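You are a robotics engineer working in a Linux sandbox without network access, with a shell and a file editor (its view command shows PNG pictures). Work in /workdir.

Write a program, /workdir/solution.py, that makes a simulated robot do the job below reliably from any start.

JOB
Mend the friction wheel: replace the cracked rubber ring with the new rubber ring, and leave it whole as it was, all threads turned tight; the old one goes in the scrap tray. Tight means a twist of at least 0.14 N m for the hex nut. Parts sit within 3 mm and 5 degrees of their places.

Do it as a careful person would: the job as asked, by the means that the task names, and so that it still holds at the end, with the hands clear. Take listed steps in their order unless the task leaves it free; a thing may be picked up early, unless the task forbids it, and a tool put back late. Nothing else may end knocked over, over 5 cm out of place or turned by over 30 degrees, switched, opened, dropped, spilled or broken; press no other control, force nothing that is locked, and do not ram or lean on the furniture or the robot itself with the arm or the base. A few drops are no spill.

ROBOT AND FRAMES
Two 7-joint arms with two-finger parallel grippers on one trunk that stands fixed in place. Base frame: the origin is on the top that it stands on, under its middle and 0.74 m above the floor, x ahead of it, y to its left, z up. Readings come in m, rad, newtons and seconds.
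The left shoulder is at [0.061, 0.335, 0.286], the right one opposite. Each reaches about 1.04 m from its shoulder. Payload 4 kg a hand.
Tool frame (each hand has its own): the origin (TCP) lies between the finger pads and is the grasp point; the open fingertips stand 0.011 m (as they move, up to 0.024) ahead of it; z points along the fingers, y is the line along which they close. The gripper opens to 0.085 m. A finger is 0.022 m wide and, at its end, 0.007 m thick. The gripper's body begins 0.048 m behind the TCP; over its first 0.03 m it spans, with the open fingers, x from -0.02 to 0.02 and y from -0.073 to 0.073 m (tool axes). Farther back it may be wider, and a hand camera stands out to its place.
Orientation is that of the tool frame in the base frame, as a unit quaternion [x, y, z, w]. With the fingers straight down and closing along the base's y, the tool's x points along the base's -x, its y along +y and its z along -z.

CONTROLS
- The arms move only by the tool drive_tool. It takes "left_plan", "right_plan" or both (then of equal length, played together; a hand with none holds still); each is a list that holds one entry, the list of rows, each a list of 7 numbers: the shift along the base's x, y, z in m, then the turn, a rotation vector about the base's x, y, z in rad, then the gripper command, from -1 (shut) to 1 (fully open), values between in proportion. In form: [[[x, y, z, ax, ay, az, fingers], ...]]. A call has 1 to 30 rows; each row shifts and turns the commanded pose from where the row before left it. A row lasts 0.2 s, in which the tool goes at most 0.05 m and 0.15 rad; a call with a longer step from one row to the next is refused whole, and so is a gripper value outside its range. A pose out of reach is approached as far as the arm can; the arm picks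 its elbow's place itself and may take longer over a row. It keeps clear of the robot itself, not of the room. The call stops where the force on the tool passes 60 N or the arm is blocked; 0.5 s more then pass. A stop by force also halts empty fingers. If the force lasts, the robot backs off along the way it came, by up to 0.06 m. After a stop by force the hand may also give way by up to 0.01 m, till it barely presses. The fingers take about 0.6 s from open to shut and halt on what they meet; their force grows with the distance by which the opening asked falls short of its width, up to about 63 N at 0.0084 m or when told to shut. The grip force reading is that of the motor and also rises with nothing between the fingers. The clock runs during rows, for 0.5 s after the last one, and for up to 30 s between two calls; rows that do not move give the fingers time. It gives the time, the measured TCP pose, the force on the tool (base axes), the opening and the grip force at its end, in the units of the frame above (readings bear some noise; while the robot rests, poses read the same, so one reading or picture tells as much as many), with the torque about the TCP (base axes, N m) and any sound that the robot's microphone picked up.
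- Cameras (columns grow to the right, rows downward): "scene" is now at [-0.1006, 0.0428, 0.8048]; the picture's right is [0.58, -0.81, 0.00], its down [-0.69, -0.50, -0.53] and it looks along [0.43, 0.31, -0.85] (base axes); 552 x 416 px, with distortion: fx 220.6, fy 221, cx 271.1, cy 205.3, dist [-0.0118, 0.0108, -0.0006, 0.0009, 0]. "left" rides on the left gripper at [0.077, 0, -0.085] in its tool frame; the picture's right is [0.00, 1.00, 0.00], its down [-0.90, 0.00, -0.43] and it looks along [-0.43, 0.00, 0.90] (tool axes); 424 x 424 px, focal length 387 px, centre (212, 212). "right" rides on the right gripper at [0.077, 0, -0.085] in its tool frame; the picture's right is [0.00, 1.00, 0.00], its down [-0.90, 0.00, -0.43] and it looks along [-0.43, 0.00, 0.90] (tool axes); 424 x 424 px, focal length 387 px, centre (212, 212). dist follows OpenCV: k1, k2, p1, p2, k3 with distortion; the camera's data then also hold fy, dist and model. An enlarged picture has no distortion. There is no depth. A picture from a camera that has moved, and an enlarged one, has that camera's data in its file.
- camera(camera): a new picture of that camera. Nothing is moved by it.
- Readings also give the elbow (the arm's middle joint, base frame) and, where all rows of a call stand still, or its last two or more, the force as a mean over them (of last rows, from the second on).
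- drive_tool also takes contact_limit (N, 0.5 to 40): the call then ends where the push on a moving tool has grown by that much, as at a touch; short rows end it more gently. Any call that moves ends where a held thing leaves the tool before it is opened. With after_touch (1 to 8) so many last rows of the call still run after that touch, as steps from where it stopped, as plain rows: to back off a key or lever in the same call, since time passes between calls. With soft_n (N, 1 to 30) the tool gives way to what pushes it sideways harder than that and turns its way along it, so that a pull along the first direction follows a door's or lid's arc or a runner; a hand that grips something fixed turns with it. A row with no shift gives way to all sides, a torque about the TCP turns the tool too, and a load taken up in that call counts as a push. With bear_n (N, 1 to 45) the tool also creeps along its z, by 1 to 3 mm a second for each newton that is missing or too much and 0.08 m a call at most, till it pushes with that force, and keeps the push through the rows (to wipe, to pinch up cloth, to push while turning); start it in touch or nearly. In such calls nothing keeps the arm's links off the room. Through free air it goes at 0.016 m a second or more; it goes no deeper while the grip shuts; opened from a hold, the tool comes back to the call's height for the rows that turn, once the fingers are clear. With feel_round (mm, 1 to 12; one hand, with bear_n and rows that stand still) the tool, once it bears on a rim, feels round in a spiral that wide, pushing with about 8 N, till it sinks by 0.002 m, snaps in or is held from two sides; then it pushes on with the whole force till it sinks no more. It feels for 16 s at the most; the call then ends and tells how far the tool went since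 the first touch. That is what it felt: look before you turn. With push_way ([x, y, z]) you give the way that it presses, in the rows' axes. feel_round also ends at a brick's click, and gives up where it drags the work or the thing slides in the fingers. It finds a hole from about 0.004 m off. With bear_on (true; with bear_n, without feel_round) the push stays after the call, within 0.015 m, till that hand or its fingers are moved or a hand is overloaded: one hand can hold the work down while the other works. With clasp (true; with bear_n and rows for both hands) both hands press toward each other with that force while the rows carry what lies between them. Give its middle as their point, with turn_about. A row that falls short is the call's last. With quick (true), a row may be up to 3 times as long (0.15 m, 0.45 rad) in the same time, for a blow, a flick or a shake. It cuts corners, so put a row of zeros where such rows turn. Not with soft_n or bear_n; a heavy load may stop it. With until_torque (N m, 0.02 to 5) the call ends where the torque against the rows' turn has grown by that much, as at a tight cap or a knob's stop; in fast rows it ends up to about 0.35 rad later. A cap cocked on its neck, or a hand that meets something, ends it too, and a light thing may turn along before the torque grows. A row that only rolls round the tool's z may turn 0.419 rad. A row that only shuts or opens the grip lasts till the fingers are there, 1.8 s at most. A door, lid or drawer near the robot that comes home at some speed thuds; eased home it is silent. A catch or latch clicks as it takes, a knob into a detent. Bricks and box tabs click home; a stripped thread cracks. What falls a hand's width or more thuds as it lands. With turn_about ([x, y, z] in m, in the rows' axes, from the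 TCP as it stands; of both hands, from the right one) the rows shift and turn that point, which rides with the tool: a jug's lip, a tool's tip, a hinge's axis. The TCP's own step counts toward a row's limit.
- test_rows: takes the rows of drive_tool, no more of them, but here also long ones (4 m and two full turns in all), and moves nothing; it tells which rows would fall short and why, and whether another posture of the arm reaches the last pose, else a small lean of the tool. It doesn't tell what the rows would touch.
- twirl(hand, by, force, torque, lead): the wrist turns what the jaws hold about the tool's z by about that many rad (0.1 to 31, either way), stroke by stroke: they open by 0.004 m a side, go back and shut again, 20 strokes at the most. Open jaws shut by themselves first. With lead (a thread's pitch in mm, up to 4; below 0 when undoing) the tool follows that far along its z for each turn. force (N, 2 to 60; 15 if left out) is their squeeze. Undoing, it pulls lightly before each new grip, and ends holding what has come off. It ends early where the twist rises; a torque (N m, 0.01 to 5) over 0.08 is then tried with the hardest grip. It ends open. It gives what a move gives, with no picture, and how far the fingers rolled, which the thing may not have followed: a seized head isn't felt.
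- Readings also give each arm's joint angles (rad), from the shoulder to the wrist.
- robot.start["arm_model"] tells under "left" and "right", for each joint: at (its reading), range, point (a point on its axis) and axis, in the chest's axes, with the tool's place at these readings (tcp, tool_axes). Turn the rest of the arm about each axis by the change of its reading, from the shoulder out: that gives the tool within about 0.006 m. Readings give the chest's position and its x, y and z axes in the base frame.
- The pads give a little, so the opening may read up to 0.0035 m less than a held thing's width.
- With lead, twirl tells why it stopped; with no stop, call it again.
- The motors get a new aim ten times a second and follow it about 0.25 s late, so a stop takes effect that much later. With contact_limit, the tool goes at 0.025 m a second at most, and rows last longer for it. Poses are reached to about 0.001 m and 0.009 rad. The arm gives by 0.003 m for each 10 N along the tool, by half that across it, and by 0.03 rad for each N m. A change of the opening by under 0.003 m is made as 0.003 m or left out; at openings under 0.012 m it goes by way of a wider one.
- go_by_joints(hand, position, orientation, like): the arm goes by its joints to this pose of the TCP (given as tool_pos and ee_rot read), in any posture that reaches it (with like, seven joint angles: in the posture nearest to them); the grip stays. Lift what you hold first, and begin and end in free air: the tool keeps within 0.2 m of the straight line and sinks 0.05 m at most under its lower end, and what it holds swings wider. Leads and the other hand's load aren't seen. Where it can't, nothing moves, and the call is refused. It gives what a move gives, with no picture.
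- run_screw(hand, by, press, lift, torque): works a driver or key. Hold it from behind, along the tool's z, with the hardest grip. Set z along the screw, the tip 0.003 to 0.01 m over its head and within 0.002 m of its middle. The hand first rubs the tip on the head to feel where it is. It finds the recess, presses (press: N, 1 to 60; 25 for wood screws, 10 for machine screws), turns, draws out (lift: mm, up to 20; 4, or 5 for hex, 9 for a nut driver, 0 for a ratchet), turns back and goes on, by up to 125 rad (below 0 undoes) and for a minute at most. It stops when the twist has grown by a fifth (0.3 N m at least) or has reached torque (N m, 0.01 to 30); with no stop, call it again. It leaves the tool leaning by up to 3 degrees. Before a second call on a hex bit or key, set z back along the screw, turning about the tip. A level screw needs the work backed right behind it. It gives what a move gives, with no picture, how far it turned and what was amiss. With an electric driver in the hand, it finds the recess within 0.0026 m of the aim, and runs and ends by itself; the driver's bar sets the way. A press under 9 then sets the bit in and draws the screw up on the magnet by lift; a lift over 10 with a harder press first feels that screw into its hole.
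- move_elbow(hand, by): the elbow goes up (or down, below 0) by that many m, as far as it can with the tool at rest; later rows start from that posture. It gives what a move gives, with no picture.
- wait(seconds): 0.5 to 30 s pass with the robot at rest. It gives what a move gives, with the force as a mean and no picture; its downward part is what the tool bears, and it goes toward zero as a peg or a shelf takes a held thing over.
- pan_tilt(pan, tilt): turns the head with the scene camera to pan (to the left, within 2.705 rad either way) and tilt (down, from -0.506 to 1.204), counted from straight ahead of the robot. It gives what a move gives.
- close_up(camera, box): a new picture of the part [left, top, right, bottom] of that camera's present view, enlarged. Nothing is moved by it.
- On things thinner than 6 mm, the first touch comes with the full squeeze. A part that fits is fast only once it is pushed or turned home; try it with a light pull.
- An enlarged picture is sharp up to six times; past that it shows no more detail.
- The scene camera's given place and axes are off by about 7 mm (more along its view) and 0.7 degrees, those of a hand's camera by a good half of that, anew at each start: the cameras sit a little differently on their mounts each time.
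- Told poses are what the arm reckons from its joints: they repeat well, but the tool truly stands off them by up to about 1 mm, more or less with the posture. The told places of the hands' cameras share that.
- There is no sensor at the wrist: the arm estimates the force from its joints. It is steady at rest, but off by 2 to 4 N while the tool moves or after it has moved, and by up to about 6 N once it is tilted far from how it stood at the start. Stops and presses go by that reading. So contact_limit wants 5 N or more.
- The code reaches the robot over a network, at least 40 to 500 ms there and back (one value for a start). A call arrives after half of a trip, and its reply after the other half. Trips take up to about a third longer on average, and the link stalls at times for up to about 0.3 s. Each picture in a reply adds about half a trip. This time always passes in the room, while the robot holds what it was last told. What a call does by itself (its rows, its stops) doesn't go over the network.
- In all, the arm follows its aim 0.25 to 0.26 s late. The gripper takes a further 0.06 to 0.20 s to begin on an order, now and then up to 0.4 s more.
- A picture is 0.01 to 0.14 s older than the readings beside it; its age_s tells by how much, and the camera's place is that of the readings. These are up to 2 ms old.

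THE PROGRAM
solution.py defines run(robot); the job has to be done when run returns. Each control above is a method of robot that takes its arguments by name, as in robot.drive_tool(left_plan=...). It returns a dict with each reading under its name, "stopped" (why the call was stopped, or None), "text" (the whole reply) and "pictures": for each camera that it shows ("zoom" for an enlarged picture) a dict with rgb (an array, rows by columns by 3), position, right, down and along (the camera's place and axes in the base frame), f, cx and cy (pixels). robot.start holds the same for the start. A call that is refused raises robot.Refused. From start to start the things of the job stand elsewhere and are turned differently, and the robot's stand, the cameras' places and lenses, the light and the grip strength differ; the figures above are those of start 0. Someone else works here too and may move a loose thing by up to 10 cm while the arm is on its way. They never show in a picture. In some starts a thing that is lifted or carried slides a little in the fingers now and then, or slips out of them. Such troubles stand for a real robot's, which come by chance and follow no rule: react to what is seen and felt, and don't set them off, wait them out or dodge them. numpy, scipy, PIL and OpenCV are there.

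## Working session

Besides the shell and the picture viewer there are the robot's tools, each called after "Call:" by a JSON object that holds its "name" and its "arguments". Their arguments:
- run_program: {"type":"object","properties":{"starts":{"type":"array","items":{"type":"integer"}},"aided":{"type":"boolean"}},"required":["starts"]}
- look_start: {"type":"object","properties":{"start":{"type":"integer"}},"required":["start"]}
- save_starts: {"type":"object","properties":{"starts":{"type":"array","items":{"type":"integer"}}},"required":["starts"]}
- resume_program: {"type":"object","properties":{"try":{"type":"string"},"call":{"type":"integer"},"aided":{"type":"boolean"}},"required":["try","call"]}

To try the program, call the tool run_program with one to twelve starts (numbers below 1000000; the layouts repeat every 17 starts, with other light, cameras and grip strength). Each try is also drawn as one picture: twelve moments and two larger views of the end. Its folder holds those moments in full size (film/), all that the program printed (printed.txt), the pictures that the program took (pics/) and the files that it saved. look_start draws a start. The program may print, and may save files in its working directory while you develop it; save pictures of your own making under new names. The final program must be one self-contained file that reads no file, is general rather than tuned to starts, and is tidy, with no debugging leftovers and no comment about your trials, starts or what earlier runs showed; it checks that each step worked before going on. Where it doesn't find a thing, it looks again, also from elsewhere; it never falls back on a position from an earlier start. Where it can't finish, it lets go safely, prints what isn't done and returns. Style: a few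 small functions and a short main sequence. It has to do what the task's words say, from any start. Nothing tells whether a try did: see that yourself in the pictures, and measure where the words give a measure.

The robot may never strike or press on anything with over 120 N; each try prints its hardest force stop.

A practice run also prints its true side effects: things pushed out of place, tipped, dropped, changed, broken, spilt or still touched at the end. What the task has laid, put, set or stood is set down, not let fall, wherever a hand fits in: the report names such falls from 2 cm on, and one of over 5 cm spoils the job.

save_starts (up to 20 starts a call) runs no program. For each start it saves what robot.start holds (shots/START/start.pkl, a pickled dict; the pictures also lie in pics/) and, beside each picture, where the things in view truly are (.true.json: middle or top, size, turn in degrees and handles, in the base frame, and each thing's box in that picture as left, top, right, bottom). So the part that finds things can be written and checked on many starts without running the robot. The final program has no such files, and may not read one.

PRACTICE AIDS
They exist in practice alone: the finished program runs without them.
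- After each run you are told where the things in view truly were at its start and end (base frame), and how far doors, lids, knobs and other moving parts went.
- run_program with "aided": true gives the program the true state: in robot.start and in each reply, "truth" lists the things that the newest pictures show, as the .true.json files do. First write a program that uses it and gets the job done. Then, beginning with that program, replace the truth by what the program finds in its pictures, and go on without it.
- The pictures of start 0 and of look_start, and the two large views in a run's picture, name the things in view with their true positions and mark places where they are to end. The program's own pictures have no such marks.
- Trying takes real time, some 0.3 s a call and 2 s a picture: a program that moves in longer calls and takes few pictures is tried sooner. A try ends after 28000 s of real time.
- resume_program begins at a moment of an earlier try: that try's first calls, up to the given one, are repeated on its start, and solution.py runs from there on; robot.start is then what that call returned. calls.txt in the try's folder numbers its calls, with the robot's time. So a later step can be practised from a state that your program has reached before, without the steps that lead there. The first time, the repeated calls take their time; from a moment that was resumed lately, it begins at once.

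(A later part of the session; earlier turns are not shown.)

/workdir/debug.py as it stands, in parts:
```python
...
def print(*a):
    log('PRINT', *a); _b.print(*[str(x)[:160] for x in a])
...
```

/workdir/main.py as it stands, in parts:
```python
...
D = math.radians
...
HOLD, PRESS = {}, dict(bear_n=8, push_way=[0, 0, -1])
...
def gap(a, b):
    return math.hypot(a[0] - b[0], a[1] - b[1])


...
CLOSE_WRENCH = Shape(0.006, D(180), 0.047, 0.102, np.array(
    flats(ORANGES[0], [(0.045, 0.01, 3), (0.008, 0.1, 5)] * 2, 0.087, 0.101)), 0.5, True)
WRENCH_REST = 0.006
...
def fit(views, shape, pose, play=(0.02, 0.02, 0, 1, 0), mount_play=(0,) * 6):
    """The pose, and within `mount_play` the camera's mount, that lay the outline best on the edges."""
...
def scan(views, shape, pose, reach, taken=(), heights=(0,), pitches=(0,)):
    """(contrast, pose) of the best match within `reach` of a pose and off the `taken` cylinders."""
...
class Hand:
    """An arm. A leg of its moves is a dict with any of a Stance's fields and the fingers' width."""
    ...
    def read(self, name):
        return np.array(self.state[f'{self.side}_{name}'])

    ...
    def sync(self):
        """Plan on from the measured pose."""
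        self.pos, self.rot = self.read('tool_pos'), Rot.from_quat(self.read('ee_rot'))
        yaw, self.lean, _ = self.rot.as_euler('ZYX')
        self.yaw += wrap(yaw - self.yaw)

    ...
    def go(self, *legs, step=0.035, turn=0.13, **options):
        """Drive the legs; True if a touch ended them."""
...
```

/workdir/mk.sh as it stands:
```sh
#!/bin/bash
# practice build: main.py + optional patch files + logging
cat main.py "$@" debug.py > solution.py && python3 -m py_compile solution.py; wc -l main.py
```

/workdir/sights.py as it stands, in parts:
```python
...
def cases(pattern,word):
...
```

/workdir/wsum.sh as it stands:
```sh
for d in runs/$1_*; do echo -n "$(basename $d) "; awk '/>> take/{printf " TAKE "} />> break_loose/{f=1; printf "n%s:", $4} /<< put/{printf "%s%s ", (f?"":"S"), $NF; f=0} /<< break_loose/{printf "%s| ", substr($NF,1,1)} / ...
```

```bash
cd /workdir; cat > wt3.py <<'E'
from sights import *
import sys
rows = []
for pat in sys.argv[1:]:
    for f, v, old in cases(pat, 'wrench'):
        if old is None or abs(old[2]) > 0.007: continue
        g = np.r_[old[:2], 0.006, old[3], 0] + (0.002, 0.002, 0, 0, 0)
        a = M.scan([v], M.WRENCH, g, 0.13); b = M.scan([v], M.CLOSE_WRENCH, g, 0.13)
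        pa, pb = M.fit([v], M.WRENCH, a[1]), M.fit([v], M.CLOSE_WRENCH, b[1])
        rows.append([a[0], b[0], M.gap(pa, pb)])
        if rows[-1][2] > 0.0012 or b[0] < 0.58: print(f, np.round(rows[-1], 4), pb[:2], flush=True)
print(len(rows), np.percentile(rows, [0, 5, 50, 95], axis=0))
E
timeout 500 python3 wt3.py '067_*' '068_*' '059_*' | tail -40; ./mk.sh
```

```text
runs/067_start342/pics/039_right.png [0.3573 0.4139 0.0203] [ 0.1855 -0.236 ]
runs/067_start349/pics/036_right.png [0.3314 0.4217 0.0256] [ 0.2143 -0.2457]
runs/067_start352/pics/040_right.png [0.3556 0.4573 0.011 ] [ 0.1773 -0.1486]
runs/067_start353/pics/044_left.png [0.3448 0.4252 0.0145] [0.159  0.0569]
runs/067_start354/pics/038_right.png [0.3813 0.456  0.0425] [ 0.1929 -0.1336]
runs/067_start354/pics/078_right.png [0.38   0.2842 0.0251] [ 0.1621 -0.1251]
runs/067_start354/pics/083_right.png [0.7041 0.5011 0.0064] [ 0.3003 -0.0556]
runs/067_start354/pics/136_right.png [0.9063 0.7055 0.0015] [ 0.2993 -0.1088]
runs/067_start356/pics/037_right.png [0.2051 0.3248 0.0189] [ 0.243  -0.1226]
runs/067_start356/pics/252_right.png [0.8348 0.696  0.0024] [ 0.349  -0.1889]
runs/067_start356/pics/278_right.png [0.834  0.6884 0.002 ] [ 0.347  -0.1896]
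runs/068_start325/pics/037_right.png [0.3533 0.4449 0.0543] [ 0.219  -0.2396]
runs/068_start327/pics/037_right.png [0.3699 0.4514 0.0531] [ 0.1656 -0.1472]
runs/068_start337/pics/038_right.png [0.4204 0.4671 0.0342] [ 0.2022 -0.1409]
runs/068_start349/pics/036_right.png [0.3288 0.4293 0.0134] [ 0.21   -0.2452]
runs/068_start353/pics/044_left.png [0.3348 0.4167 0.0145] [0.159  0.0571]
runs/068_start354/pics/038_right.png [0.3765 0.4724 0.0382] [ 0.1941 -0.1373]
runs/068_start356/pics/037_right.png [0.2047 0.3263 0.0208] [ 0.2432 -0.1201]
runs/059_start347/pics/038_right.png [0.4227 0.5347 0.0259] [ 0.2287 -0.1887]
runs/059_start348/pics/039_right.png [0.3941 0.4598 0.0292] [ 0.229  -0.2374]
runs/059_start349/pics/036_right.png [0.3548 0.4088 0.0321] [ 0.2139 -0.2442]
runs/059_start350/pics/043_left.png [0.1388 0.2859 0.033 ] [0.1756 0.0097]
runs/059_start351/pics/037_right.png [0.3262 0.394  0.0148] [ 0.1877 -0.2359]
runs/059_start352/pics/040_right.png [0.3522 0.4588 0.0088] [ 0.179  -0.1492]
runs/059_start353/pics/044_left.png [0.3316 0.4144 0.0148] [0.159  0.0572]
runs/059_start354/pics/038_right.png [0.3768 0.4586 0.0273] [ 0.1866 -0.139 ]
runs/059_start354/pics/084_right.png [0.901  0.7008 0.0015] [ 0.2978 -0.1156]
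runs/059_start354/pics/117_right.png [0.3982 0.2996 0.035 ] [ 0.1695 -0.1389]
runs/059_start354/pics/223_right.png [0.7689 0.6397 0.0027] [ 0.3491 -0.1797]
runs/059_start355/pics/039_right.png [0.3625 0.445  0.0169] [ 0.1913 -0.1976]
runs/059_start356/pics/037_right.png [0.2145 0.3198 0.0164] [ 0.2436 -0.1207]
runs/059_start356/pics/149_right.png [0.7491 0.6494 0.0089] [ 0.3401 -0.1803]
runs/059_start356/pics/153_right.png [0.8244 0.6912 0.0031] [ 0.3369 -0.1758]
runs/059_start356/pics/173_right.png [0.8635 0.5817 0.0023] [ 0.3052 -0.1286]
runs/059_start356/pics/178_right.png [0.6945 0.5419 0.0006] [ 0.2957 -0.1193]
runs/059_start358/pics/039_right.png [0.39   0.4643 0.0058] [ 0.2013 -0.1926]
121 [[0.1388 0.168  0.    ]
 [0.3288 0.3263 0.    ]
 [0.8565 0.7198 0.0004]
 [0.9088 0.7888 0.0382]]
1271 main.py
```

```bash
cd /workdir; sed -i 's/\* 2, 0.087, 0.101)), 0.5, True)/* 2, 0.087, 0.101)), 0.55, True)/' main.py; grep -n -A1 '^CLOSE_WRENCH' main.py; ./mk.sh
```

```text
134:CLOSE_WRENCH = Shape(0.006, D(180), 0.047, 0.102, np.array(
135-    flats(ORANGES[0], [(0.045, 0.01, 3), (0.008, 0.1, 5)] * 2, 0.087, 0.101)), 0.55, True)
1271 main.py
```

Call:
{"name": "run_program", "arguments": {"starts": [359,360,361,362,364,365,366,367,368,369,370,371]}}

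```text
start 359: the program ran to its end; ended at 1793 s after 603 calls; force stops 0; side effects: none; picture: runs/069_start359/film.png
truly, at the start (base frame, m): new rubber ring middle [0.248, -0.514, 0.007], turned 108.0 degrees; side plate middle [0.2, -0.32, 0.056], turned 90.0 degrees; cracked rubber ring middle [0.2, -0.32, 0.04], turned 90.0 degrees; scrap top [0.278, -0.074, 0.004], turned 113.0 degrees; scrap tray middle [0.278, -0.074, 0.015], turned 113.0 degrees
truly, at the end (base frame, m): new rubber ring middle [0.2, -0.32, 0.04], turned -154.0 degrees; side plate middle [0.201, -0.32, 0.055], turned 91.0 degrees; hex nut middle [0.165, -0.32, 0.055], turned 79.0 degrees; cracked rubber ring middle [0.277, -0.073, 0.011], turned 55.0 degrees; scrap top [0.278, -0.074, 0.004], turned 113.0 degrees
Trying again: the grip on the second nut failed
The wheel is mended.

start 360: the program ran to its end; ended at 1533 s after 575 calls; force stops 0; side effects: none; picture: runs/069_start360/film.png
truly, at the start (base frame, m): new rubber ring middle [0.195, -0.504, 0.007], turned -45.0 degrees; side plate middle [0.2, -0.32, 0.056], turned 90.0 degrees; cracked rubber ring middle [0.2, -0.32, 0.04], turned 90.0 degrees; scrap top [0.282, -0.014, 0.004], turned 118.0 degrees; scrap tray middle [0.282, -0.014, 0.015], turned 118.0 degrees
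truly, at the end (base frame, m): new rubber ring middle [0.2, -0.32, 0.04], turned 16.0 degrees; side plate middle [0.199, -0.32, 0.055], turned 90.0 degrees; hex nut middle [0.165, -0.32, 0.055], turned 82.0 degrees; cracked rubber ring middle [0.284, -0.015, 0.011], turned 38.0 degrees; scrap top [0.282, -0.014, 0.004], turned 118.0 degrees; leaflet middle [-0.111, -0.439, 0.133], turned 94.0 degrees; scrap tray middle [0.282, -0.014, 0.015], turned 118.0 degrees
The wheel is mended.

start 361: the program ran to its end; ended at 1636 s after 601 calls; force stops 0; side effects: none; picture: runs/069_start361/film.png
truly, at the start (base frame, m): new rubber ring middle [0.19, -0.375, 0.007], turned -178.0 degrees; side plate middle [0.2, -0.22, 0.056], turned 90.0 degrees; cracked rubber ring middle [0.2, -0.22, 0.04], turned 90.0 degrees; scrap top [0.302, -0.017, 0.004], turned 93.0 degrees; scrap tray middle [0.302, -0.017, 0.015], turned 93.0 degrees
truly, at the end (base frame, m): new rubber ring middle [0.2, -0.219, 0.04], turned 178.0 degrees; side plate middle [0.201, -0.22, 0.055], turned 90.0 degrees; hex nut middle [0.165, -0.22, 0.055], turned 77.0 degrees; cracked rubber ring middle [0.302, -0.013, 0.011], turned -166.0 degrees; scrap top [0.302, -0.017, 0.004], turned 93.0 degrees; scrap tray middle [0.302, -0.017, 0.015], turned 93.0 degrees
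The wheel is mended.

start 362: the program ran to its end; ended at 1600 s after 599 calls; force stops 0; side effects: none; picture: runs/069_start362/film.png
truly, at the start (base frame, m): new rubber ring middle [0.291, -0.594, 0.007], turned 103.0 degrees; side plate middle [0.2, -0.32, 0.056], turned 90.0 degrees; cracked rubber ring middle [0.2, -0.32, 0.04], turned 90.0 degrees; scrap top [0.255, -0.004, 0.004], turned 101.0 degrees; scrap tray middle [0.255, -0.004, 0.015], turned 101.0 degrees
truly, at the end (base frame, m): new rubber ring middle [0.201, -0.32, 0.04], turned -105.0 degrees; side plate middle [0.201, -0.32, 0.055], turned 90.0 degrees; hex nut middle [0.165, -0.32, 0.055], turned 82.0 degrees; cracked rubber ring middle [0.255, -0.001, 0.011], turned 131.0 degrees; scrap top [0.255, -0.004, 0.004], turned 101.0 degrees; leaflet middle [-0.132, -0.432, 0.133], turned 90.0 degrees; scrap tray middle [0.255, -0.004, 0.015], turned 101.0 degrees
Trying again: the left arm stopped: stopped in row 4 (left hand): the held thing left the tool; the commanded pose is now the measured one
The wheel is mended.

start 364: the program ran to its end; ended at 1522 s after 614 calls; force stops 0; side effects: none; picture: runs/069_start364/film.png
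truly, at the start (base frame, m): new rubber ring middle [0.277, -0.495, 0.007], turned -22.0 degrees; side plate middle [0.2, -0.27, 0.056], turned 90.0 degrees; cracked rubber ring middle [0.2, -0.27, 0.04], turned 90.0 degrees; scrap top [0.194, 0.059, 0.004], turned 72.0 degrees; socket wrench middle [0.11, -0.126, 0.057], turned 80.0 degrees; scrap tray middle [0.194, 0.059, 0.015], turned 72.0 degrees; wrench stand middle [0.11, -0.126, 0.019], turned 80.0 degrees
truly, at the end (base frame, m): new rubber ring middle [0.2, -0.27, 0.04], turned 112.0 degrees; side plate middle [0.2, -0.27, 0.055], turned 90.0 degrees; hex nut middle [0.165, -0.27, 0.055], turned 82.0 degrees; cracked rubber ring middle [0.194, 0.058, 0.011], turned 81.0 degrees; scrap top [0.194, 0.059, 0.004], turned 72.0 degrees; scrap tray middle [0.194, 0.059, 0.015], turned 72.0 degrees
Trying again: the grip on the second nut failed
The wheel is mended.

start 365: the program ran to its end; ended at 1687 s after 585 calls; force stops 0; side effects: none; picture: runs/069_start365/film.png
truly, at the start (base frame, m): new rubber ring middle [0.321, -0.415, 0.007], turned 73.0 degrees; side plate middle [0.2, -0.32, 0.056], turned 90.0 degrees; hex nut middle [0.165, -0.32, 0.055], turned 90.0 degrees; cracked rubber ring middle [0.2, -0.32, 0.04], turned 90.0 degrees; scrap top [0.278, -0.138, 0.004], turned 83.0 degrees; scrap tray middle [0.278, -0.138, 0.015], turned 83.0 degrees
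truly, at the end (base frame, m): new rubber ring middle [0.201, -0.32, 0.04], turned 39.0 degrees; side plate middle [0.2, -0.32, 0.055], turned 90.0 degrees; hex nut middle [0.165, -0.32, 0.055], turned 81.0 degrees; cracked rubber ring middle [0.279, -0.137, 0.011], turned 23.0 degrees; scrap top [0.278, -0.138, 0.004], turned 83.0 degrees
The wheel is mended.

start 366: the program ran to its end; ended at 2050 s after 726 calls; force stops 0; side effects: none; picture: runs/069_start366/film.png
truly, at the start (base frame, m): new rubber ring middle [0.297, -0.513, 0.007], turned 99.0 degrees; side plate middle [0.2, -0.32, 0.056], turned 90.0 degrees; cracked rubber ring middle [0.2, -0.32, 0.04], turned 90.0 degrees; scrap top [0.22, -0.026, 0.004], turned 79.0 degrees; scrap tray middle [0.22, -0.026, 0.015], turned 79.0 degrees
truly, at the end (base frame, m): new rubber ring middle [0.2, -0.319, 0.04], turned -72.0 degrees; side plate middle [0.2, -0.32, 0.055], turned 90.0 degrees; hex nut middle [0.165, -0.32, 0.055], turned 82.0 degrees; hex nut middle [0.217, -0.29, 0.055], turned 82.0 degrees; cracked rubber ring middle [0.222, -0.025, 0.011], turned 109.0 degrees; scrap top [0.22, -0.026, 0.004], turned 79.0 degrees; scrap tray middle [0.22, -0.026, 0.015], turned 79.0 degrees
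Trying again: the right arm stopped: stopped in row 4 (right hand): the held thing left the tool; the commanded pose is now the measured one
Trying again: the right arm stopped: stopped in row 6 (right hand): the held thing left the tool; the commanded pose is now the measured one
Trying again: the grip on the third nut failed
The wheel is mended.

start 367: the program ran to its end; ended at 1551 s after 580 calls; force stops 0; side effects: none; picture: runs/069_start367/film.png
truly, at the start (base frame, m): new rubber ring middle [0.208, 0.237, 0.007], turned 96.0 degrees; side plate middle [0.15, 0.07, 0.056], turned -90.0 degrees; cracked rubber ring middle [0.15, 0.07, 0.04], turned -90.0 degrees; scrap top [0.07, -0.179, 0.004], turned -88.0 degrees; leaflet middle [0.449, 0.081, 0.133], turned -88.0 degrees; socket wrench middle [0.255, -0.139, 0.057], turned -63.0 degrees; wrench stand middle [0.255, -0.139, 0.019], turned -63.0 degrees
truly, at the end (base frame, m): new rubber ring middle [0.149, 0.07, 0.04], turned 58.0 degrees; side plate middle [0.149, 0.07, 0.055], turned -90.0 degrees; hex nut middle [0.185, 0.07, 0.055], turned -99.0 degrees; hex nut middle [0.132, 0.1, 0.055], turned -99.0 degrees; hex nut middle [0.133, 0.04, 0.055], turned -101.0 degrees; cracked rubber ring middle [0.07, -0.174, 0.011], turned -27.0 degrees; scrap top [0.07, -0.18, 0.004], turned -88.0 degrees; socket wrench middle [0.256, -0.14, 0.057], turned -63.0 degrees; wrench stand middle [0.255, -0.139, 0.019], turned -63.0 degrees; scrap tray middle [0.07, -0.18, 0.015], turned -88.0 degrees; leaflet middle [0.449, 0.081, 0.133], turned -88.0 degrees
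The wheel is mended.

start 368: the program ran to its end; ended at 1475 s after 576 calls; force stops 0; side effects: none; picture: runs/069_start368/film.png
truly, at the start (base frame, m): new rubber ring middle [0.213, -0.559, 0.007], turned 103.0 degrees; side plate middle [0.2, -0.32, 0.056], turned 90.0 degrees; cracked rubber ring middle [0.2, -0.32, 0.04], turned 90.0 degrees; scrap top [0.306, -0.093, 0.004], turned 88.0 degrees; scrap tray middle [0.306, -0.093, 0.015], turned 88.0 degrees; socket wrench middle [0.068, -0.124, 0.057], turned 87.0 degrees
truly, at the end (base frame, m): new rubber ring middle [0.201, -0.32, 0.04], turned 161.0 degrees; side plate middle [0.2, -0.32, 0.055], turned 90.0 degrees; hex nut middle [0.165, -0.32, 0.055], turned 83.0 degrees; cracked rubber ring middle [0.305, -0.093, 0.011], turned -172.0 degrees; scrap top [0.306, -0.093, 0.004], turned 88.0 degrees; leaflet middle [-0.123, -0.415, 0.133], turned 89.0 degrees
The wheel is mended.

start 369: the program ran to its end; ended at 1507 s after 566 calls; force stops 0; side effects: none; picture: runs/069_start369/film.png
truly, at the start (base frame, m): new rubber ring middle [0.309, -0.401, 0.007], turned 178.0 degrees; side plate middle [0.2, -0.22, 0.056], turned 90.0 degrees; hex nut middle [0.217, -0.25, 0.055], turned 90.0 degrees; cracked rubber ring middle [0.2, -0.22, 0.04], turned 90.0 degrees; scrap top [0.288, 0.053, 0.004], turned 115.0 degrees; scrap tray middle [0.288, 0.053, 0.015], turned 115.0 degrees
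truly, at the end (base frame, m): new rubber ring middle [0.2, -0.219, 0.04], turned 90.0 degrees; side plate middle [0.2, -0.22, 0.055], turned 91.0 degrees; hex nut middle [0.165, -0.22, 0.055], turned 80.0 degrees; hex nut middle [0.217, -0.25, 0.055], turned 84.0 degrees; cracked rubber ring middle [0.289, 0.051, 0.011], turned 34.0 degrees; scrap top [0.288, 0.053, 0.004], turned 115.0 degrees; scrap tray middle [0.288, 0.053, 0.015], turned 115.0 degrees
The wheel is mended.

start 370: the program ran to its end; ended at 1411 s after 598 calls; force stops 0; side effects: none; picture: runs/069_start370/film.png
truly, at the start (base frame, m): new rubber ring middle [0.198, 0.299, 0.007], turned -74.0 degrees; side plate middle [0.15, 0.07, 0.056], turned -90.0 degrees; cracked rubber ring middle [0.15, 0.07, 0.04], turned -90.0 degrees; scrap top [0.038, -0.167, 0.004], turned -88.0 degrees; socket wrench middle [0.248, -0.062, 0.057], turned -94.0 degrees; leaflet middle [0.454, 0.241, 0.133], turned -99.0 degrees; wrench stand middle [0.248, -0.062, 0.019], turned -94.0 degrees
truly, at the end (base frame, m): new rubber ring middle [0.149, 0.07, 0.04], turned -7.0 degrees; side plate middle [0.15, 0.07, 0.055], turned -90.0 degrees; hex nut middle [0.185, 0.07, 0.055], turned -96.0 degrees; hex nut middle [0.133, 0.1, 0.055], turned -97.0 degrees; hex nut middle [0.132, 0.04, 0.055], turned -102.0 degrees; cracked rubber ring middle [0.035, -0.169, 0.011], turned -120.0 degrees; scrap top [0.038, -0.167, 0.004], turned -88.0 degrees; socket wrench middle [0.248, -0.062, 0.057], turned -94.0 degrees; wrench stand middle [0.248, -0.062, 0.019], turned -94.0 degrees; leaflet middle [0.454, 0.241, 0.133], turned -99.0 degrees; scrap tray middle [0.038,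 -0.167, 0.015], turned -88.0 degrees
Trying again: the right arm stopped: stopped in row 16 (right hand): the held thing left the tool; the commanded pose is now the measured one
The wheel is mended.

start 371: the program ran to its end; ended at 1716 s after 629 calls; force stops 0; side effects: none; picture: runs/069_start371/film.png
truly, at the start (base frame, m): new rubber ring middle [0.275, -0.407, 0.007], turned 164.0 degrees; side plate middle [0.2, -0.22, 0.056], turned 90.0 degrees; cracked rubber ring middle [0.2, -0.22, 0.04], turned 90.0 degrees; scrap top [0.286, 0.085, 0.004], turned 106.0 degrees; scrap tray middle [0.286, 0.085, 0.015], turned 106.0 degrees
truly, at the end (base frame, m): new rubber ring middle [0.201, -0.22, 0.04], turned 93.0 degrees; side plate middle [0.201, -0.22, 0.055], turned 90.0 degrees; hex nut middle [0.165, -0.22, 0.055], turned 78.0 degrees; cracked rubber ring middle [0.287, 0.085, 0.011], turned 26.0 degrees; scrap top [0.286, 0.085, 0.004], turned 106.0 degrees; scrap tray middle [0.286, 0.085, 0.015], turned 106.0 degrees
Trying again: the left arm stopped: stopped in row 7 (left hand): the held thing left the tool; the commanded pose is now the measured one
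Trying again: the grip on the new ring failed
The wheel is mended.
```

```bash
cd /workdir; cp main.py main_v11.py; cat ends.py; python3 ends.py 069; bash wsum.sh 069; ls runs/069_start359 runs/069_start359/film
```

```text
import sys,re,glob
for d in sorted(glob.glob('runs/%s_start*'%sys.argv[1])):
    try: L=open(d+'/log.txt').read().split('\n')
    except: L=open(d+'/printed.txt').read().split('\n')
    print(d, [l[:90] for l in L if l.startswith(('PRINT','END','Trace'))])
runs/069_start359 ['PRINT Trying again: the grip on the second nut failed', 'PRINT The wheel is mended.', 'END t=1793 calls 603 tests 69']
runs/069_start360 ['PRINT The wheel is mended.', 'END t=1533 calls 575 tests 59']
runs/069_start361 ['PRINT The wheel is mended.', 'END t=1635 calls 601 tests 65']
runs/069_start362 ['PRINT Trying again: the left arm stopped: stopped in row 4 (left hand): the held thing lef', 'PRINT The wheel is mended.', 'END t=1600 calls 599 tests 64']
runs/069_start364 ['PRINT Trying again: the grip on the second nut failed', 'PRINT The wheel is mended.', 'END t=1522 calls 614 tests 70']
runs/069_start365 ['PRINT The wheel is mended.', 'END t=1686 calls 585 tests 68']
runs/069_start366 ['PRINT Trying again: the right arm stopped: stopped in row 4 (right hand): the held thing l', 'PRINT Trying again: the right arm stopped: stopped in row 6 (right hand): the held thing l', 'PRINT Trying again: the grip on the third nut failed', 'PRINT The wheel is mended.', 'END t=2050 calls 726 tests 96']
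runs/069_start367 ['PRINT The wheel is mended.', 'END t=1550 calls 580 tests 62']
runs/069_start368 ['PRINT The wheel is mended.', 'END t=1475 calls 576 tests 58']
runs/069_start369 ['PRINT The wheel is mended.', 'END t=1506 calls 566 tests 57']
runs/069_start370 ['PRINT Trying again: the right arm stopped: stopped in row 16 (right hand): the held thing ', 'PRINT The wheel is mended.', 'END t=1410 calls 598 tests 69']
runs/069_start371 ['PRINT Trying again: the left arm stopped: stopped in row 7 (left hand): the held thing lef', 'PRINT Trying again: the grip on the new ring failed', 'PRINT The wheel is mended.', 'END t=1716 calls 629 tests 71']
069_start359  TAKE n0:-0.0002 T| n1:-0.0001 T| n2:0.0000 T| S0.0000 
069_start360  TAKE n0:-0.0002 T| n1:-0.0004 T| n2:-0.0003 T| S-0.0003 
069_start361  TAKE  TAKE n0:-0.0002 F| S-0.0001  TAKE n0:0.0001 T| n1:0.0001 T| n2:-0.0002 T| S0.0002 
069_start362  TAKE n0:-0.0002 T| n1:-0.0003 T| n2:-0.0001 T| S0.0023 
069_start364  TAKE  TAKE n0:-0.0002 T| n1:-0.0002 T| n2:-0.0009 T| S-0.0000 
069_start365  TAKE n0:-0.0001 T| n1:-0.0000 T| n2:-0.0004 T| S0.0000 
069_start366  TAKE  TAKE n0:-0.0002 F| S0.0369  TAKE n0:0.0113 F| S0.0425  TAKE n0:0.0002 T| n1:0.0000 T| n2:0.0001 T| S0.0328 
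069_start367  TAKE n0:-0.0002 T| n1:-0.0000 T| n2:-0.0001 T| S0.0037 
069_start368  TAKE n0:-0.0001 T| n1:-0.0014 T| n2:-0.0002 T| S0.0002 
069_start369  TAKE n0:-0.0003 T| n1:-0.0002 T| n2:0.0001 T| S-0.0000 
069_start370  TAKE n0:-0.0003 T| n1:-0.0011 T| n2:-0.0012 T| S0.0000 
069_start371  TAKE n0:0.0000 T| n1:0.0002 T| n2:0.0002 T| S0.0002 
runs/069_start359:
calls.txt
fallen_1.pkl
film
film.png
log.txt
pics
printed.txt
solution.py
table.pkl

runs/069_start359/film:
00_0s.png
01_39s.png
02_96s.png
03_150s.png
04_270s.png
05_402s.png
06_630s.png
07_870s.png
08_1076s.png
09_1262s.png
10_1557s.png
11_1793s.png
```

View /workdir/runs/069_start366/film.png

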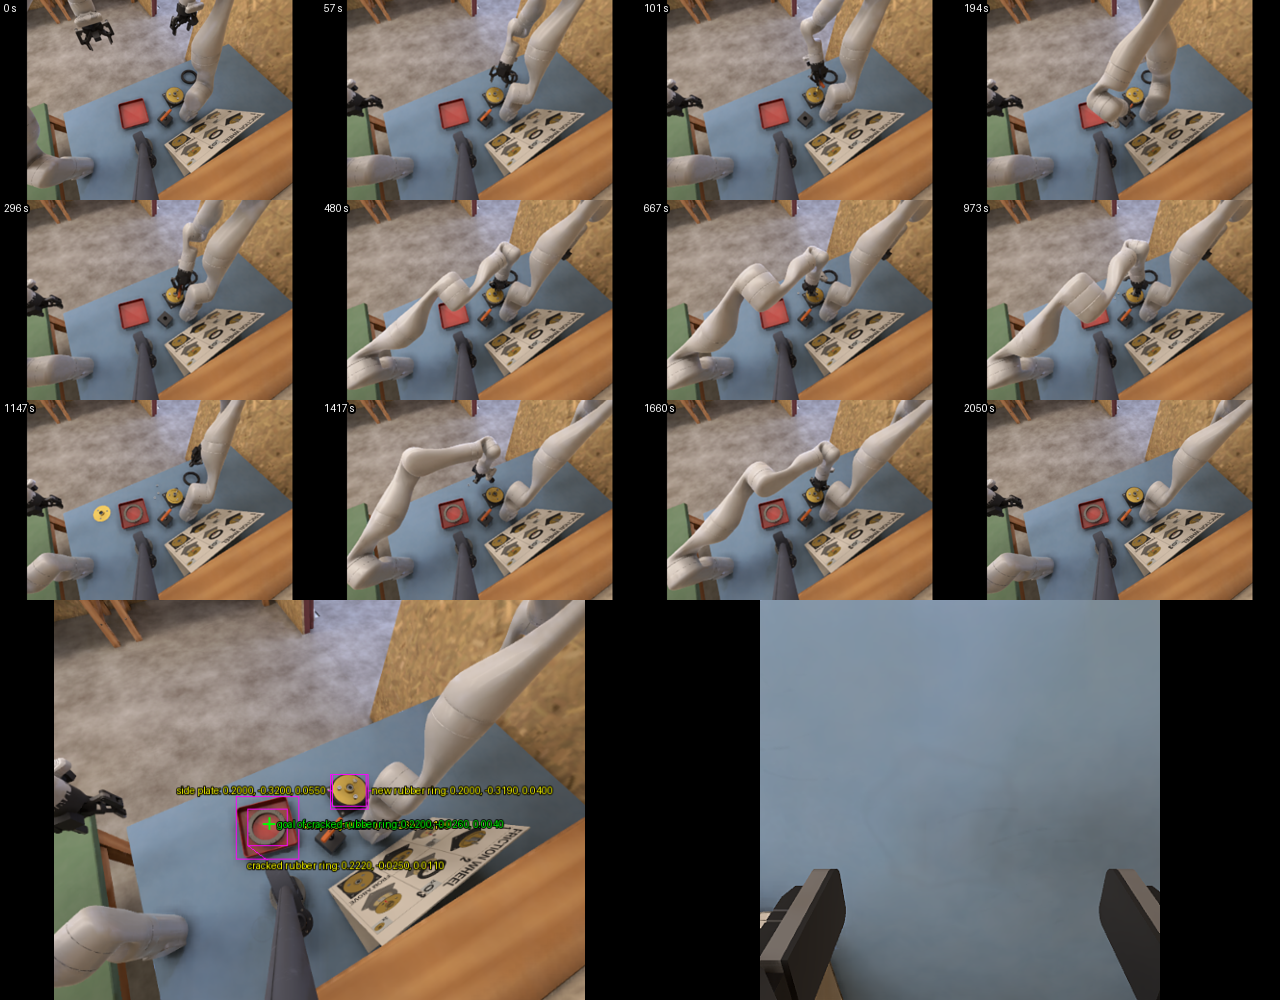

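```bash
cd /workdir; grep -n -E '>> take|<< put|break_loose|<< sight|<< release|PRINT|feel_round|>> search|>> recover' runs/069_start366/log.txt | cut -c1-230 | sed -n 8,70p
```

```text
49:>> take  right wrench 3.1416 0.4363 [ 0.0914 -0.1869  0.006 ] y110 l25 t=75
52:<< sight  wrench  -> True [ 0.0918 -0.1869  0.006  -1.2147  0.    ]
57:>> break_loose  right 0 t=87
60:<< put  right  -> -0.0002
67:   #52 drive r t=131 tip [ 0.2194 -0.3537  0.0647] y-59 l24 w0.0160 g68 F [-2 -2  5] q [-0.6  0.2 -0.1 -0.3] feel_round=3 bear_n=8 
70:<< break_loose  right 0 -> False
76:<< put  right  -> 0.0369
77:   #61 drive r t=160 tip [ 0.0889 -0.1848  0.012 ] y110 l24 w0.0160 g68 F [-1 -1 -2] q [ 1.   0.5 -0.8 -0.4] feel_round=10 bear_n=8 stopped in row 2 (right hand): it sank and bears again, or is held fro
79:<< release  right -> None
81:>> take  right wrench 3.1416 0.4363 [ 0.0918 -0.1869  0.006 ] y110 l25 t=162
84:<< sight  wrench  -> True [ 0.0913 -0.1875  0.006  -1.2232  0.    ]
89:>> break_loose  right 0 t=173
95:<< put  right  -> 0.0113
96:<< break_loose  right 0 -> False
102:<< put  right  -> 0.0425
103:   #82 drive r t=219 tip [ 0.0893 -0.1811  0.0173] y108 l23 w0.0160 g67 F [-2  0  0] q [ 0.9  0.5 -0.8 -0.3] feel_round=10 bear_n=8 stopped in row 2 (right hand): it sank and bears again, or is held fro
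105:<< release  right -> None
107:>> take  right wrench 3.1416 0.4363 [ 0.0918 -0.1869  0.006 ] y110 l25 t=221
110:<< sight  wrench  -> True [ 0.0912 -0.1873  0.006  -1.2647  0.    ]
115:>> break_loose  right 0 t=233
118:<< put  right  -> 0.0002
122:   #97 drive r t=262 tip [ 0.2169 -0.3513  0.05  ] y-60 l25 w0.0157 g68 F [-1  1  0] q [-0.5  0.2  0.1 -0.3] feel_round=3 bear_n=8 stopped in row 2 (right hand): it sank and bears again, or is held fro
126:<< break_loose  right 0 -> True
127:>> break_loose  right 1 t=272
130:<< put  right  -> 0.0000
134:<< break_loose  right 1 -> True
135:>> break_loose  right 2 t=289
138:<< put  right  -> 0.0001
142:<< break_loose  right 2 -> True
148:<< put  right  -> 0.0328
149:   #119 drive r t=339 tip [ 0.0895 -0.187   0.0098] y112 l24 w0.0157 g67 F [5 5 5] q [ 1.1  0.5 -0.7 -0.3] feel_round=10 bear_n=8 
151:<< release  right -> None
159:>> take  left first nut 0.5236 0.0000 [ 0.2196 -0.3506  0.0575] y-30 l0 t=349
230:<< put  left  -> -0.0009
232:<< release  left -> None
234:<< sight  first nut  -> True [ 0.2821 -0.2397  0.     -0.0024  0.    ]
240:>> take  left second nut 0.5236 0.0000 [ 0.2193 -0.29    0.0575] y-90 l0 t=554
326:<< put  left  -> 0.0008
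328:<< release  left -> None
330:<< sight  second nut  -> True [ 0.2606 -0.2013  0.     -2.0931  0.    ]
336:>> take  left third nut 0.5236 0.2094 [ 0.1669 -0.3206  0.0575] y30 l12 t=776
417:<< put  left  -> -0.0014
419:<< release  left -> None
421:<< sight  third nut  -> True [ 0.3417 -0.2604  0.     -3.1444  0.    ]
427:>> take  left side plate 0.0000 0.0000 [ 0.2007 -0.32    0.047 ] y-60 l0 t=989
437:<< put  left  -> 0.0000
439:<< release  left -> None
441:<< sight  side plate  -> True [ 0.3209  0.159   0.     -1.5816  0.    ]
445:>> search  scrap tray t=1017
453:<< sight  scrap tray  0.6000 -> True [ 0.2216 -0.025   0.     -0.1921  0.    ]
461:>> take  left cracked ring -1.5708 0.0000 [ 0.2007 -0.32    0.033 ] y-75 l0 t=1044
469:<< put  left  -> -0.0002
471:<< release  left -> None
480:>> take  right new ring -1.5708 0.3491 [ 0.2823 -0.4984  0.    ] y-134 l20 t=1081
483:<< sight  new ring  -> True [ 0.298  -0.5119  0.      0.5587  0.    ]
487:>> take  right new ring -1.5708 0.3491 [ 0.298  -0.5119  0.    ] y-148 l20 t=1088
490:<< sight  new ring  -> True [ 0.2979 -0.5118  0.      0.8099  0.    ]
500:<< put  right  -> 0.0318
509:<< put  right  -> 0.0030
511:<< release  right -> None
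513:<< sight  new ring  -> True [ 0.278  -0.5068  0.     -0.4103  0.    ]
517:>> take  right new ring -1.5708 0.3491 [ 0.278  -0.5068  0.    ] y-114 l20 t=1134
520:<< sight  new ring  -> True [ 0.2782 -0.5069  0.     -0.0258  0.    ]
```

```bash
cd /workdir; n=$(grep -n '>> tighten' runs/069_start360/log.txt | head -1 | cut -d: -f1); sed -n "$n,\$p" runs/069_start360/log.txt | cut -c1-170 | head -60; grep -n -i 'tighten' runs/069_start360/log.txt
```

```text
>> tighten first nut left [ 0.2177 -0.3502  0.0575] y-30 l0 t=1033
>> spin first nut left [ 0.2177 -0.3502  0.0575] y-30 l0 -1 2 t=1033
   #415 drive l t=1036 tip [ 0.2174 -0.35    0.0761] y-30 l-0 w0.0000 g41 F [0 0 0] q [ 1.3  1.2 -0.3 -0.9]  
   #416 drive l t=1038 tip [ 0.2179 -0.35    0.0649] y-30 l0 w0.0000 g47 F [ 1 -1  2] q [ 1.3  1.2 -0.3 -0.9] contact_limit=7 stopped in row 7 (left hand): the force on t
   #417 drive l t=1038 tip [ 0.2184 -0.3506  0.0685] y-30 l-0 w0.0000 g40 F [ 0 -2  1] q [ 1.3  1.2 -0.3 -0.9]  
   #418 drive l t=1040 tip [ 0.2168 -0.3499  0.0648] y-30 l-0 w0.0000 g46 F [ 1 -1  1] q [ 1.3  1.2 -0.3 -0.9] contact_limit=7 stopped in row 5 (left hand): the force on 
   #419 drive l t=1041 tip [ 0.2167 -0.3501  0.0673] y-30 l0 w0.0000 g41 F [ 2 -2 -1] q [ 1.3  1.2 -0.3 -0.9]  
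   #420 drive l t=1043 tip [ 0.2182 -0.3508  0.0742] y-30 l0 w0.0240 g0 F [ 0 -2 -2] q [ 1.3  1.2 -0.3 -0.9]  
   #421 drive l t=1045 tip [ 0.2173 -0.3497  0.0492] y-30 l-0 w0.0240 g0 F [-1 -1  1] q [ 1.3  1.2 -0.3 -0.9] contact_limit=7 
<< feel_top first nut left [ 0.2177 -0.3502  0.05  ] y-30 l0 -> 0.0148
   #422 drive l t=1046 tip [ 0.2172 -0.35    0.049 ] y-30 l-0 w0.0240 g0 F [-2 -2  0] q [ 1.3  1.2 -0.3 -0.9]  
   #423 drive l t=1055 tip [ 0.2179 -0.3502  0.0515] y-90 l0 w0.0128 g21 F [-1 -1  2] q [ 1.2  1.3 -0.8  0. ] quick=True 
   #424 drive l t=1056 tip [ 0.2182 -0.3497  0.0504] y-90 l0 w0.0240 g0 F [ 0 -1  0] q [ 1.2  1.3 -0.8  0. ]  
   #425 drive l t=1066 tip [ 0.2181 -0.3494  0.0497] y-90 l0 w0.0128 g22 F [ 0  2 -1] q [ 1.2  1.3 -0.8  0. ] quick=True 
   #426 drive l t=1067 tip [ 0.2179 -0.3507  0.0498] y-90 l-0 w0.0240 g0 F [ 1 -1 -2] q [ 1.2  1.3 -0.8  0. ]  
   #427 drive l t=1076 tip [ 0.2178 -0.3492  0.05  ] y-91 l0 w0.0128 g22 F [-2  2  0] q [ 1.2  1.3 -0.8  0. ] quick=True 
   #428 drive l t=1077 tip [ 0.2173 -0.35    0.0498] y-90 l0 w0.0240 g0 F [ 0 -2 -1] q [ 1.2  1.3 -0.7  0. ]  
   #429 drive l t=1087 tip [ 0.2179 -0.3505  0.0508] y-90 l-0 w0.0128 g23 F [ 0 -3  2] q [ 1.2  1.3 -0.8  0. ] quick=True 
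   #430 drive l t=1088 tip [ 0.2182 -0.3503  0.0497] y-90 l-0 w0.0244 g0 F [ 1 -1  1] q [ 1.2  1.3 -0.8  0. ]  
   #431 drive l t=1097 tip [ 0.2181 -0.3491  0.0485] y-90 l0 w0.0128 g19 F [ 0  1 -1] q [ 1.2  1.2 -0.7  0. ] quick=True 
   #432 drive l t=1098 tip [ 0.2175 -0.3505  0.05  ] y-90 l-0 w0.0240 g0 F [ 0 -2 -1] q [ 1.2  1.2 -0.6  0. ]  
   #433 drive l t=1108 tip [ 0.2176 -0.3501  0.0498] y-90 l0 w0.0128 g20 F [-1 -3 -1] q [ 1.2  1.2 -0.6  0.1] quick=True 
   #434 drive l t=1109 tip [ 0.2176 -0.3502  0.0499] y-90 l0 w0.0244 g0 F [-1 -2 -1] q [ 1.2  1.2 -0.6  0.1]  
   #435 drive l t=1118 tip [ 0.2179 -0.3495  0.0502] y-90 l0 w0.0128 g20 F [-1 -1  2] q [ 1.2  1.2 -0.5  0.1] quick=True 
   #436 drive l t=1119 tip [ 0.2178 -0.3496  0.0489] y-90 l0 w0.0244 g0 F [-1  0  0] q [ 1.2  1.2 -0.5  0.1]  
   #437 drive l t=1129 tip [ 0.2179 -0.3498  0.0505] y-90 l0 w0.0128 g19 F [1 2 0] q [ 1.2  1.2 -0.5  0.1] quick=True 
   #438 drive l t=1130 tip [ 0.2172 -0.3509  0.0503] y-90 l-0 w0.0244 g0 F [ 1 -1  1] q [ 1.2  1.2 -0.5  0.1]  
   #439 drive l t=1140 tip [ 0.218  -0.3497  0.0496] y-90 l0 w0.0128 g19 F [ 0 -2  1] q [ 1.2  1.2 -0.5  0.1] quick=True 
   #440 drive l t=1141 tip [ 0.218  -0.3497  0.0496] y-90 l0 w0.0244 g0 F [ 0 -2  0] q [ 1.2  1.2 -0.5  0.1]  
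   #441 drive l t=1150 tip [ 0.218  -0.3502  0.05  ] y-90 l0 w0.0128 g20 F [-1 -1 -1] q [ 1.2  1.2 -0.4  0.1] quick=True 
   #442 drive l t=1151 tip [ 0.2179 -0.3501  0.0499] y-90 l0 w0.0244 g0 F [ 0  0 -1] q [ 1.2  1.2 -0.4  0.1]  
   #443 drive l t=1158 tip [ 0.218  -0.3496  0.0499] y-90 l-0 w0.0128 g19 F [0 0 1] q [ 1.2  1.2 -0.4  0.1] quick=True 
   #444 drive l t=1162 tip [ 0.2166 -0.3505  0.0732] y-30 l-0 w0.0000 g46 F [ 0  0 -2] q [ 1.3  1.2 -0.3 -0.9]  
   #445 drive l t=1164 tip [ 0.2181 -0.3504  0.0581] y-30 l0 w0.0000 g47 F [0 0 1] q [ 1.3  1.2 -0.3 -0.9] contact_limit=7 stopped in row 8 (left hand): the force on the 
   #446 drive l t=1165 tip [ 0.2177 -0.3505  0.0615] y-30 l0 w0.0000 g46 F [ 0  0 -2] q [ 1.3  1.2 -0.3 -0.9]  
   #447 drive l t=1167 tip [ 0.2177 -0.3507  0.0581] y-30 l0 w0.0000 g47 F [ 0 -1 -1] q [ 1.3  1.2 -0.3 -0.9] contact_limit=7 stopped in row 5 (left hand): the force on t
   #448 drive l t=1168 tip [ 0.2178 -0.3508  0.0616] y-30 l0 w0.0000 g46 F [ 1 -2 -3] q [ 1.3  1.2 -0.3 -0.9]  
   #449 drive l t=1169 tip [ 0.218  -0.3501  0.0737] y-30 l-0 w0.0240 g0 F [ 0 -2 -1] q [ 1.3  1.2 -0.3 -0.9]  
   #450 drive l t=1171 tip [ 0.2176 -0.3499  0.0499] y-30 l0 w0.0240 g0 F [ 0 -2  2] q [ 1.3  1.2 -0.3 -0.9] contact_limit=7 
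<< feel_top first nut left [ 0.2177 -0.3502  0.05  ] y-30 l0 -> 0.0081
<< spin first nut left [ 0.2177 -0.3502  0.0575] y-30 l0 -1 2 -> [ 0.2177 -0.3502  0.05  ] y-30 l0
   #451 drive l t=1172 tip [ 0.2175 -0.3502  0.0503] y-30 l0 w0.0240 g0 F [ 0 -1  2] q [ 1.3  1.2 -0.3 -0.9]  
   #452 drive l t=1174 tip [ 0.2179 -0.3501  0.0499] y-60 l0 w0.0128 g22 F [ 1 -1  0] q [ 1.2  1.2 -0.6 -0.5] quick=True 
   #453 drive l t=1176 tip [ 0.218  -0.3501  0.0498] y-90 l0 w0.0128 g22 F [-2 -3  1] q [ 1.2  1.2 -0.7  0. ]  
   #454 drive l t=1177 tip [ 0.2179 -0.3501  0.0498] y-90 l0 w0.0244 g0 F [-2 -3  1] q [ 1.2  1.2 -0.7  0. ]  
   #455 drive l t=1180 tip [ 0.218  -0.3504  0.0509] y-60 l-0 w0.0128 g20 F [0 0 2] q [ 1.2  1.2 -0.4 -0.4] quick=True 
   #456 drive l t=1182 tip [ 0.2179 -0.3504  0.0508] y-90 l-0 w0.0128 g20 F [ 0 -1  3] q [ 1.2  1.2 -0.4  0.1]  
   #457 drive l t=1183 tip [ 0.2175 -0.35    0.0496] y-90 l-0 w0.0244 g0 F [ 0 -2  0] q [ 1.2  1.2 -0.4  0.1]  
   #458 drive l t=1186 tip [ 0.2177 -0.35    0.0502] y-60 l-0 w0.0128 g20 F [-1 -1  0] q [ 1.3  1.2 -0.  -0.3] quick=True 
   #459 drive l t=1188 tip [ 0.2179 -0.35    0.0501] y-90 l-0 w0.0128 g19 F [2 1 0] q [ 1.3  1.2 -0.1  0.2]  
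   #460 drive l t=1189 tip [ 0.2175 -0.3504  0.0497] y-90 l-0 w0.0244 g0 F [ 1 -2  0] q [ 1.3  1.2 -0.1  0.2]  
   #461 drive l t=1192 tip [ 0.2177 -0.3501  0.0502] y-60 l-0 w0.0143 g28 F [-1  1  0] q [ 1.4  1.2  0.2 -0.2] quick=True 
   #462 drive l t=1193 tip [ 0.2179 -0.3502  0.0502] y-60 l-0 w0.0235 g0 F [ 0 -1  0] q [ 1.4  1.2  0.2 -0.2]  
   #463 drive l t=1196 tip [ 0.2178 -0.3502  0.0499] y-90 l0 w0.0147 g57 F [-2  0  0] q [ 1.3  1.2 -0.1  0.2] quick=True 
<< tighten first nut left [ 0.2177 -0.3502  0.0575] y-30 l0 -> None
   #464 drive l t=1198 tip [ 0.2179 -0.3501  0.1012] y-90 l-0 w0.0235 g0 F [ 0 -2 -1] q [ 1.3  1.2 -0.1  0.2]  
<< choose_grip  left second nut  ([ 0.2178 -0.2897  0.0575] [1.0451 4.1867] -1.0472 (0 0)) -> (0.5236 0.0000 [ 0.2178 -0.2897  0.0575] y-90 l0)
   #467 drive l t=1200 tip [ 0.2174 -0.2896  0.1002] y-90 l-0 w0.0235 g0 F [ 2 -2  0] q [ 1.3  0.9 -0.1  0.2]  
>> tighten second nut left [ 0.2178 -0.2897  0.0575] y-90 l0 t=1200
>> spin second nut left [ 0.2178 -0.2897  0.0575] y-90 l0 -1 2 t=1200
544:>> tighten first nut left [ 0.2177 -0.3502  0.0575] y-30 l0 t=1033
598:<< tighten first nut left [ 0.2177 -0.3502  0.0575] y-30 l0 -> None
602:>> tighten second nut left [ 0.2178 -0.2897  0.0575] y-90 l0 t=1200
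656:<< tighten second nut left [ 0.2178 -0.2897  0.0575] y-90 l0 -> None
660:>> tighten third nut left [ 0.1655 -0.3199  0.0575] y30 l12 t=1362
717:<< tighten third nut left [ 0.1655 -0.3199  0.0575] y30 l12 -> None
```

```bash
cd /workdir; cat > tq.py <<'E'


def run(robot):
    h = Hand(robot, 'left'); h.width = 0.024
    p = np.array([0.2177, -0.3502, 0.05]); h.yaw = D(-90)
    def show(tag):
        t = [x for x in robot.camera(camera='left')['truth'] if 'nut' in x['name'] and gap(x['centre'], p) < 0.005]
        h.sync()
        print(tag, 'y%.1f' % math.degrees(h.yaw), 'w%.4f' % h.read('gripper_width'), 'Tz %.3f' % h.read('ft_torque')[2], [(x['yaw'], x['centre'][2]) for x in t])
    for stroke, angles in enumerate(([-45, -60, -70, -75, -80, -84, -87, -90], [-33, -36, -39, -42, -45, -48, -51, -54, -57, -60, -66, -72])):
        h.go(dict(width=0.024), dict(point=p, yaw=D(-30)), HOLD, HOLD); show('open')
        h.go(dict(width=0), HOLD, HOLD, HOLD); show('grip')
        for a in angles:
            h.go(dict(point=p, yaw=D(a)), HOLD, HOLD, HOLD); show(a)
    h.go(dict(width=0.024), HOLD, HOLD, HOLD); show('open')
E
cat main.py tq.py > solution.py
```

```text
(no output)
```

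Call:
{"name": "resume_program", "arguments": {"try": "runs/069_start360", "call": 457, "aided": true}}

```text
start 360: the program ran to its end; ended at 1232 s after 50 calls; force stops 0; side effects: fw plate is still touched; picture: runs/070_start360/film.png
truly, at the start (base frame, m): new rubber ring middle [0.195, -0.504, 0.007], turned -45.0 degrees; side plate middle [0.2, -0.32, 0.056], turned 90.0 degrees; cracked rubber ring middle [0.2, -0.32, 0.04], turned 90.0 degrees; scrap top [0.282, -0.014, 0.004], turned 118.0 degrees; scrap tray middle [0.282, -0.014, 0.015], turned 118.0 degrees
truly, at the end (base frame, m): new rubber ring middle [0.2, -0.32, 0.04], turned 16.0 degrees; side plate middle [0.199, -0.32, 0.055], turned 90.0 degrees; hex nut middle [0.165, -0.32, 0.062], turned 59.0 degrees; hex nut middle [0.217, -0.35, 0.055], turned 79.0 degrees; cracked rubber ring middle [0.284, -0.015, 0.011], turned 38.0 degrees; scrap top [0.282, -0.014, 0.004], turned 118.0 degrees; socket wrench middle [0.101, -0.164, 0.057], turned 73.0 degrees; wrench stand middle [0.1, -0.164, 0.019], turned 73.0 degrees; leaflet middle [-0.111, -0.439, 0.133], turned 94.0 degrees; scrap tray middle [0.282, -0.014, 0.015], turned 118.0 degrees
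open y-29.5 w0.0244 Tz -0.050 [(180.0, 0.055)]
grip y-29.5 w0.0128 Tz 0.030 [(180.0, 0.055)]
-45 y-44.9 w0.0128 Tz -0.090 [(165.0, 0.055)]
-60 y-60.3 w0.0128 Tz -0.050 [(150.0, 0.055)]
-70 y-69.9 w0.0128 Tz -0.080 [(140.0, 0.055)]
-75 y-75.0 w0.0128 Tz -0.030 [(135.0, 0.055)]
-80 y-79.6 w0.0128 Tz -0.070 [(130.0, 0.055)]
-84 y-84.4 w0.0128 Tz -0.080 [(126.0, 0.055)]
-87 y-86.7 w0.0128 Tz -0.050 [(123.0, 0.055)]
-90 y-90.0 w0.0128 Tz -0.090 [(120.0, 0.055)]
open y-30.4 w0.0240 Tz -0.090 [(120.0, 0.055)]
grip y-30.1 w0.0128 Tz -0.080 [(120.0, 0.055)]
-33 y-32.9 w0.0128 Tz 0.060 [(117.0, 0.055)]
-36 y-36.3 w0.0128 Tz -0.050 [(114.0, 0.055)]
-39 y-39.0 w0.0128 Tz 0.010 [(111.0, 0.055)]
-42 y-41.8 w0.0128 Tz 0.050 [(109.0, 0.055)]
-45 y-45.0 w0.0132 Tz -0.010 [(106.0, 0.055)]
-48 y-48.2 w0.0132 Tz 0.070 [(102.0, 0.055)]
-51 y-50.8 w0.0132 Tz -0.080 [(100.0, 0.055)]
-54 y-54.2 w0.0132 Tz 0.030 [(97.0, 0.055)]
-57 y-57.0 w0.0132 Tz 0.040 [(94.0, 0.055)]
-60 y-60.2 w0.0132 Tz 0.020 [(91.0, 0.055)]
-66 y-66.0 w0.0132 Tz 0.190 [(85.0, 0.055)]
-72 y-72.1 w0.0132 Tz 0.010 [(79.0, 0.055)]
open y-71.8 w0.0240 Tz -0.110 [(79.0, 0.055)]
```

```bash
cd /workdir; cat > tq.py <<'E'


def run(robot):
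    h = Hand(robot, 'left'); h.width = 0.024
    p = np.array([0.2177, -0.3502, 0.05]); h.yaw = D(-90)
    def show(tag):
        t = [x for x in robot.camera(camera='left')['truth'] if 'nut' in x['name'] and gap(x['centre'], p) < 0.005]
        tz = [robot.wait(seconds=0.5)['left_ft_torque'][2] for _ in range(3)]
        y = Rot.from_quat(h.read('ee_rot')).as_euler('ZYX', degrees=True)[0]
        print(tag, 'y%.1f' % y, 'w%.4f' % h.read('gripper_width'), 'g%.0f' % h.read('grasp_force'), 'Tz %.2f' % h.read('ft_torque')[2], tz, [x['yaw'] for x in t], h.state['stopped'] or '')
    for stroke, angles in enumerate(([-90], [-45, -51, -57, -60, -63, -66, -69, -72, -75, -78, -81, -84, -87, -90, -95, -100])):
        h.go(dict(width=0.024), dict(point=p, yaw=D(-30)), HOLD, HOLD); show('open')
        h.go(dict(width=0), HOLD, HOLD, HOLD); show('grip')
        for a in angles:
            h.go(dict(yaw=D(a)), turn=0.1); show(a)
    h.go(dict(width=0.024), HOLD, HOLD, HOLD); show('open')
    print(h.state['text'])
E
cat main.py tq.py > solution.py
```

```text
(no output)
```

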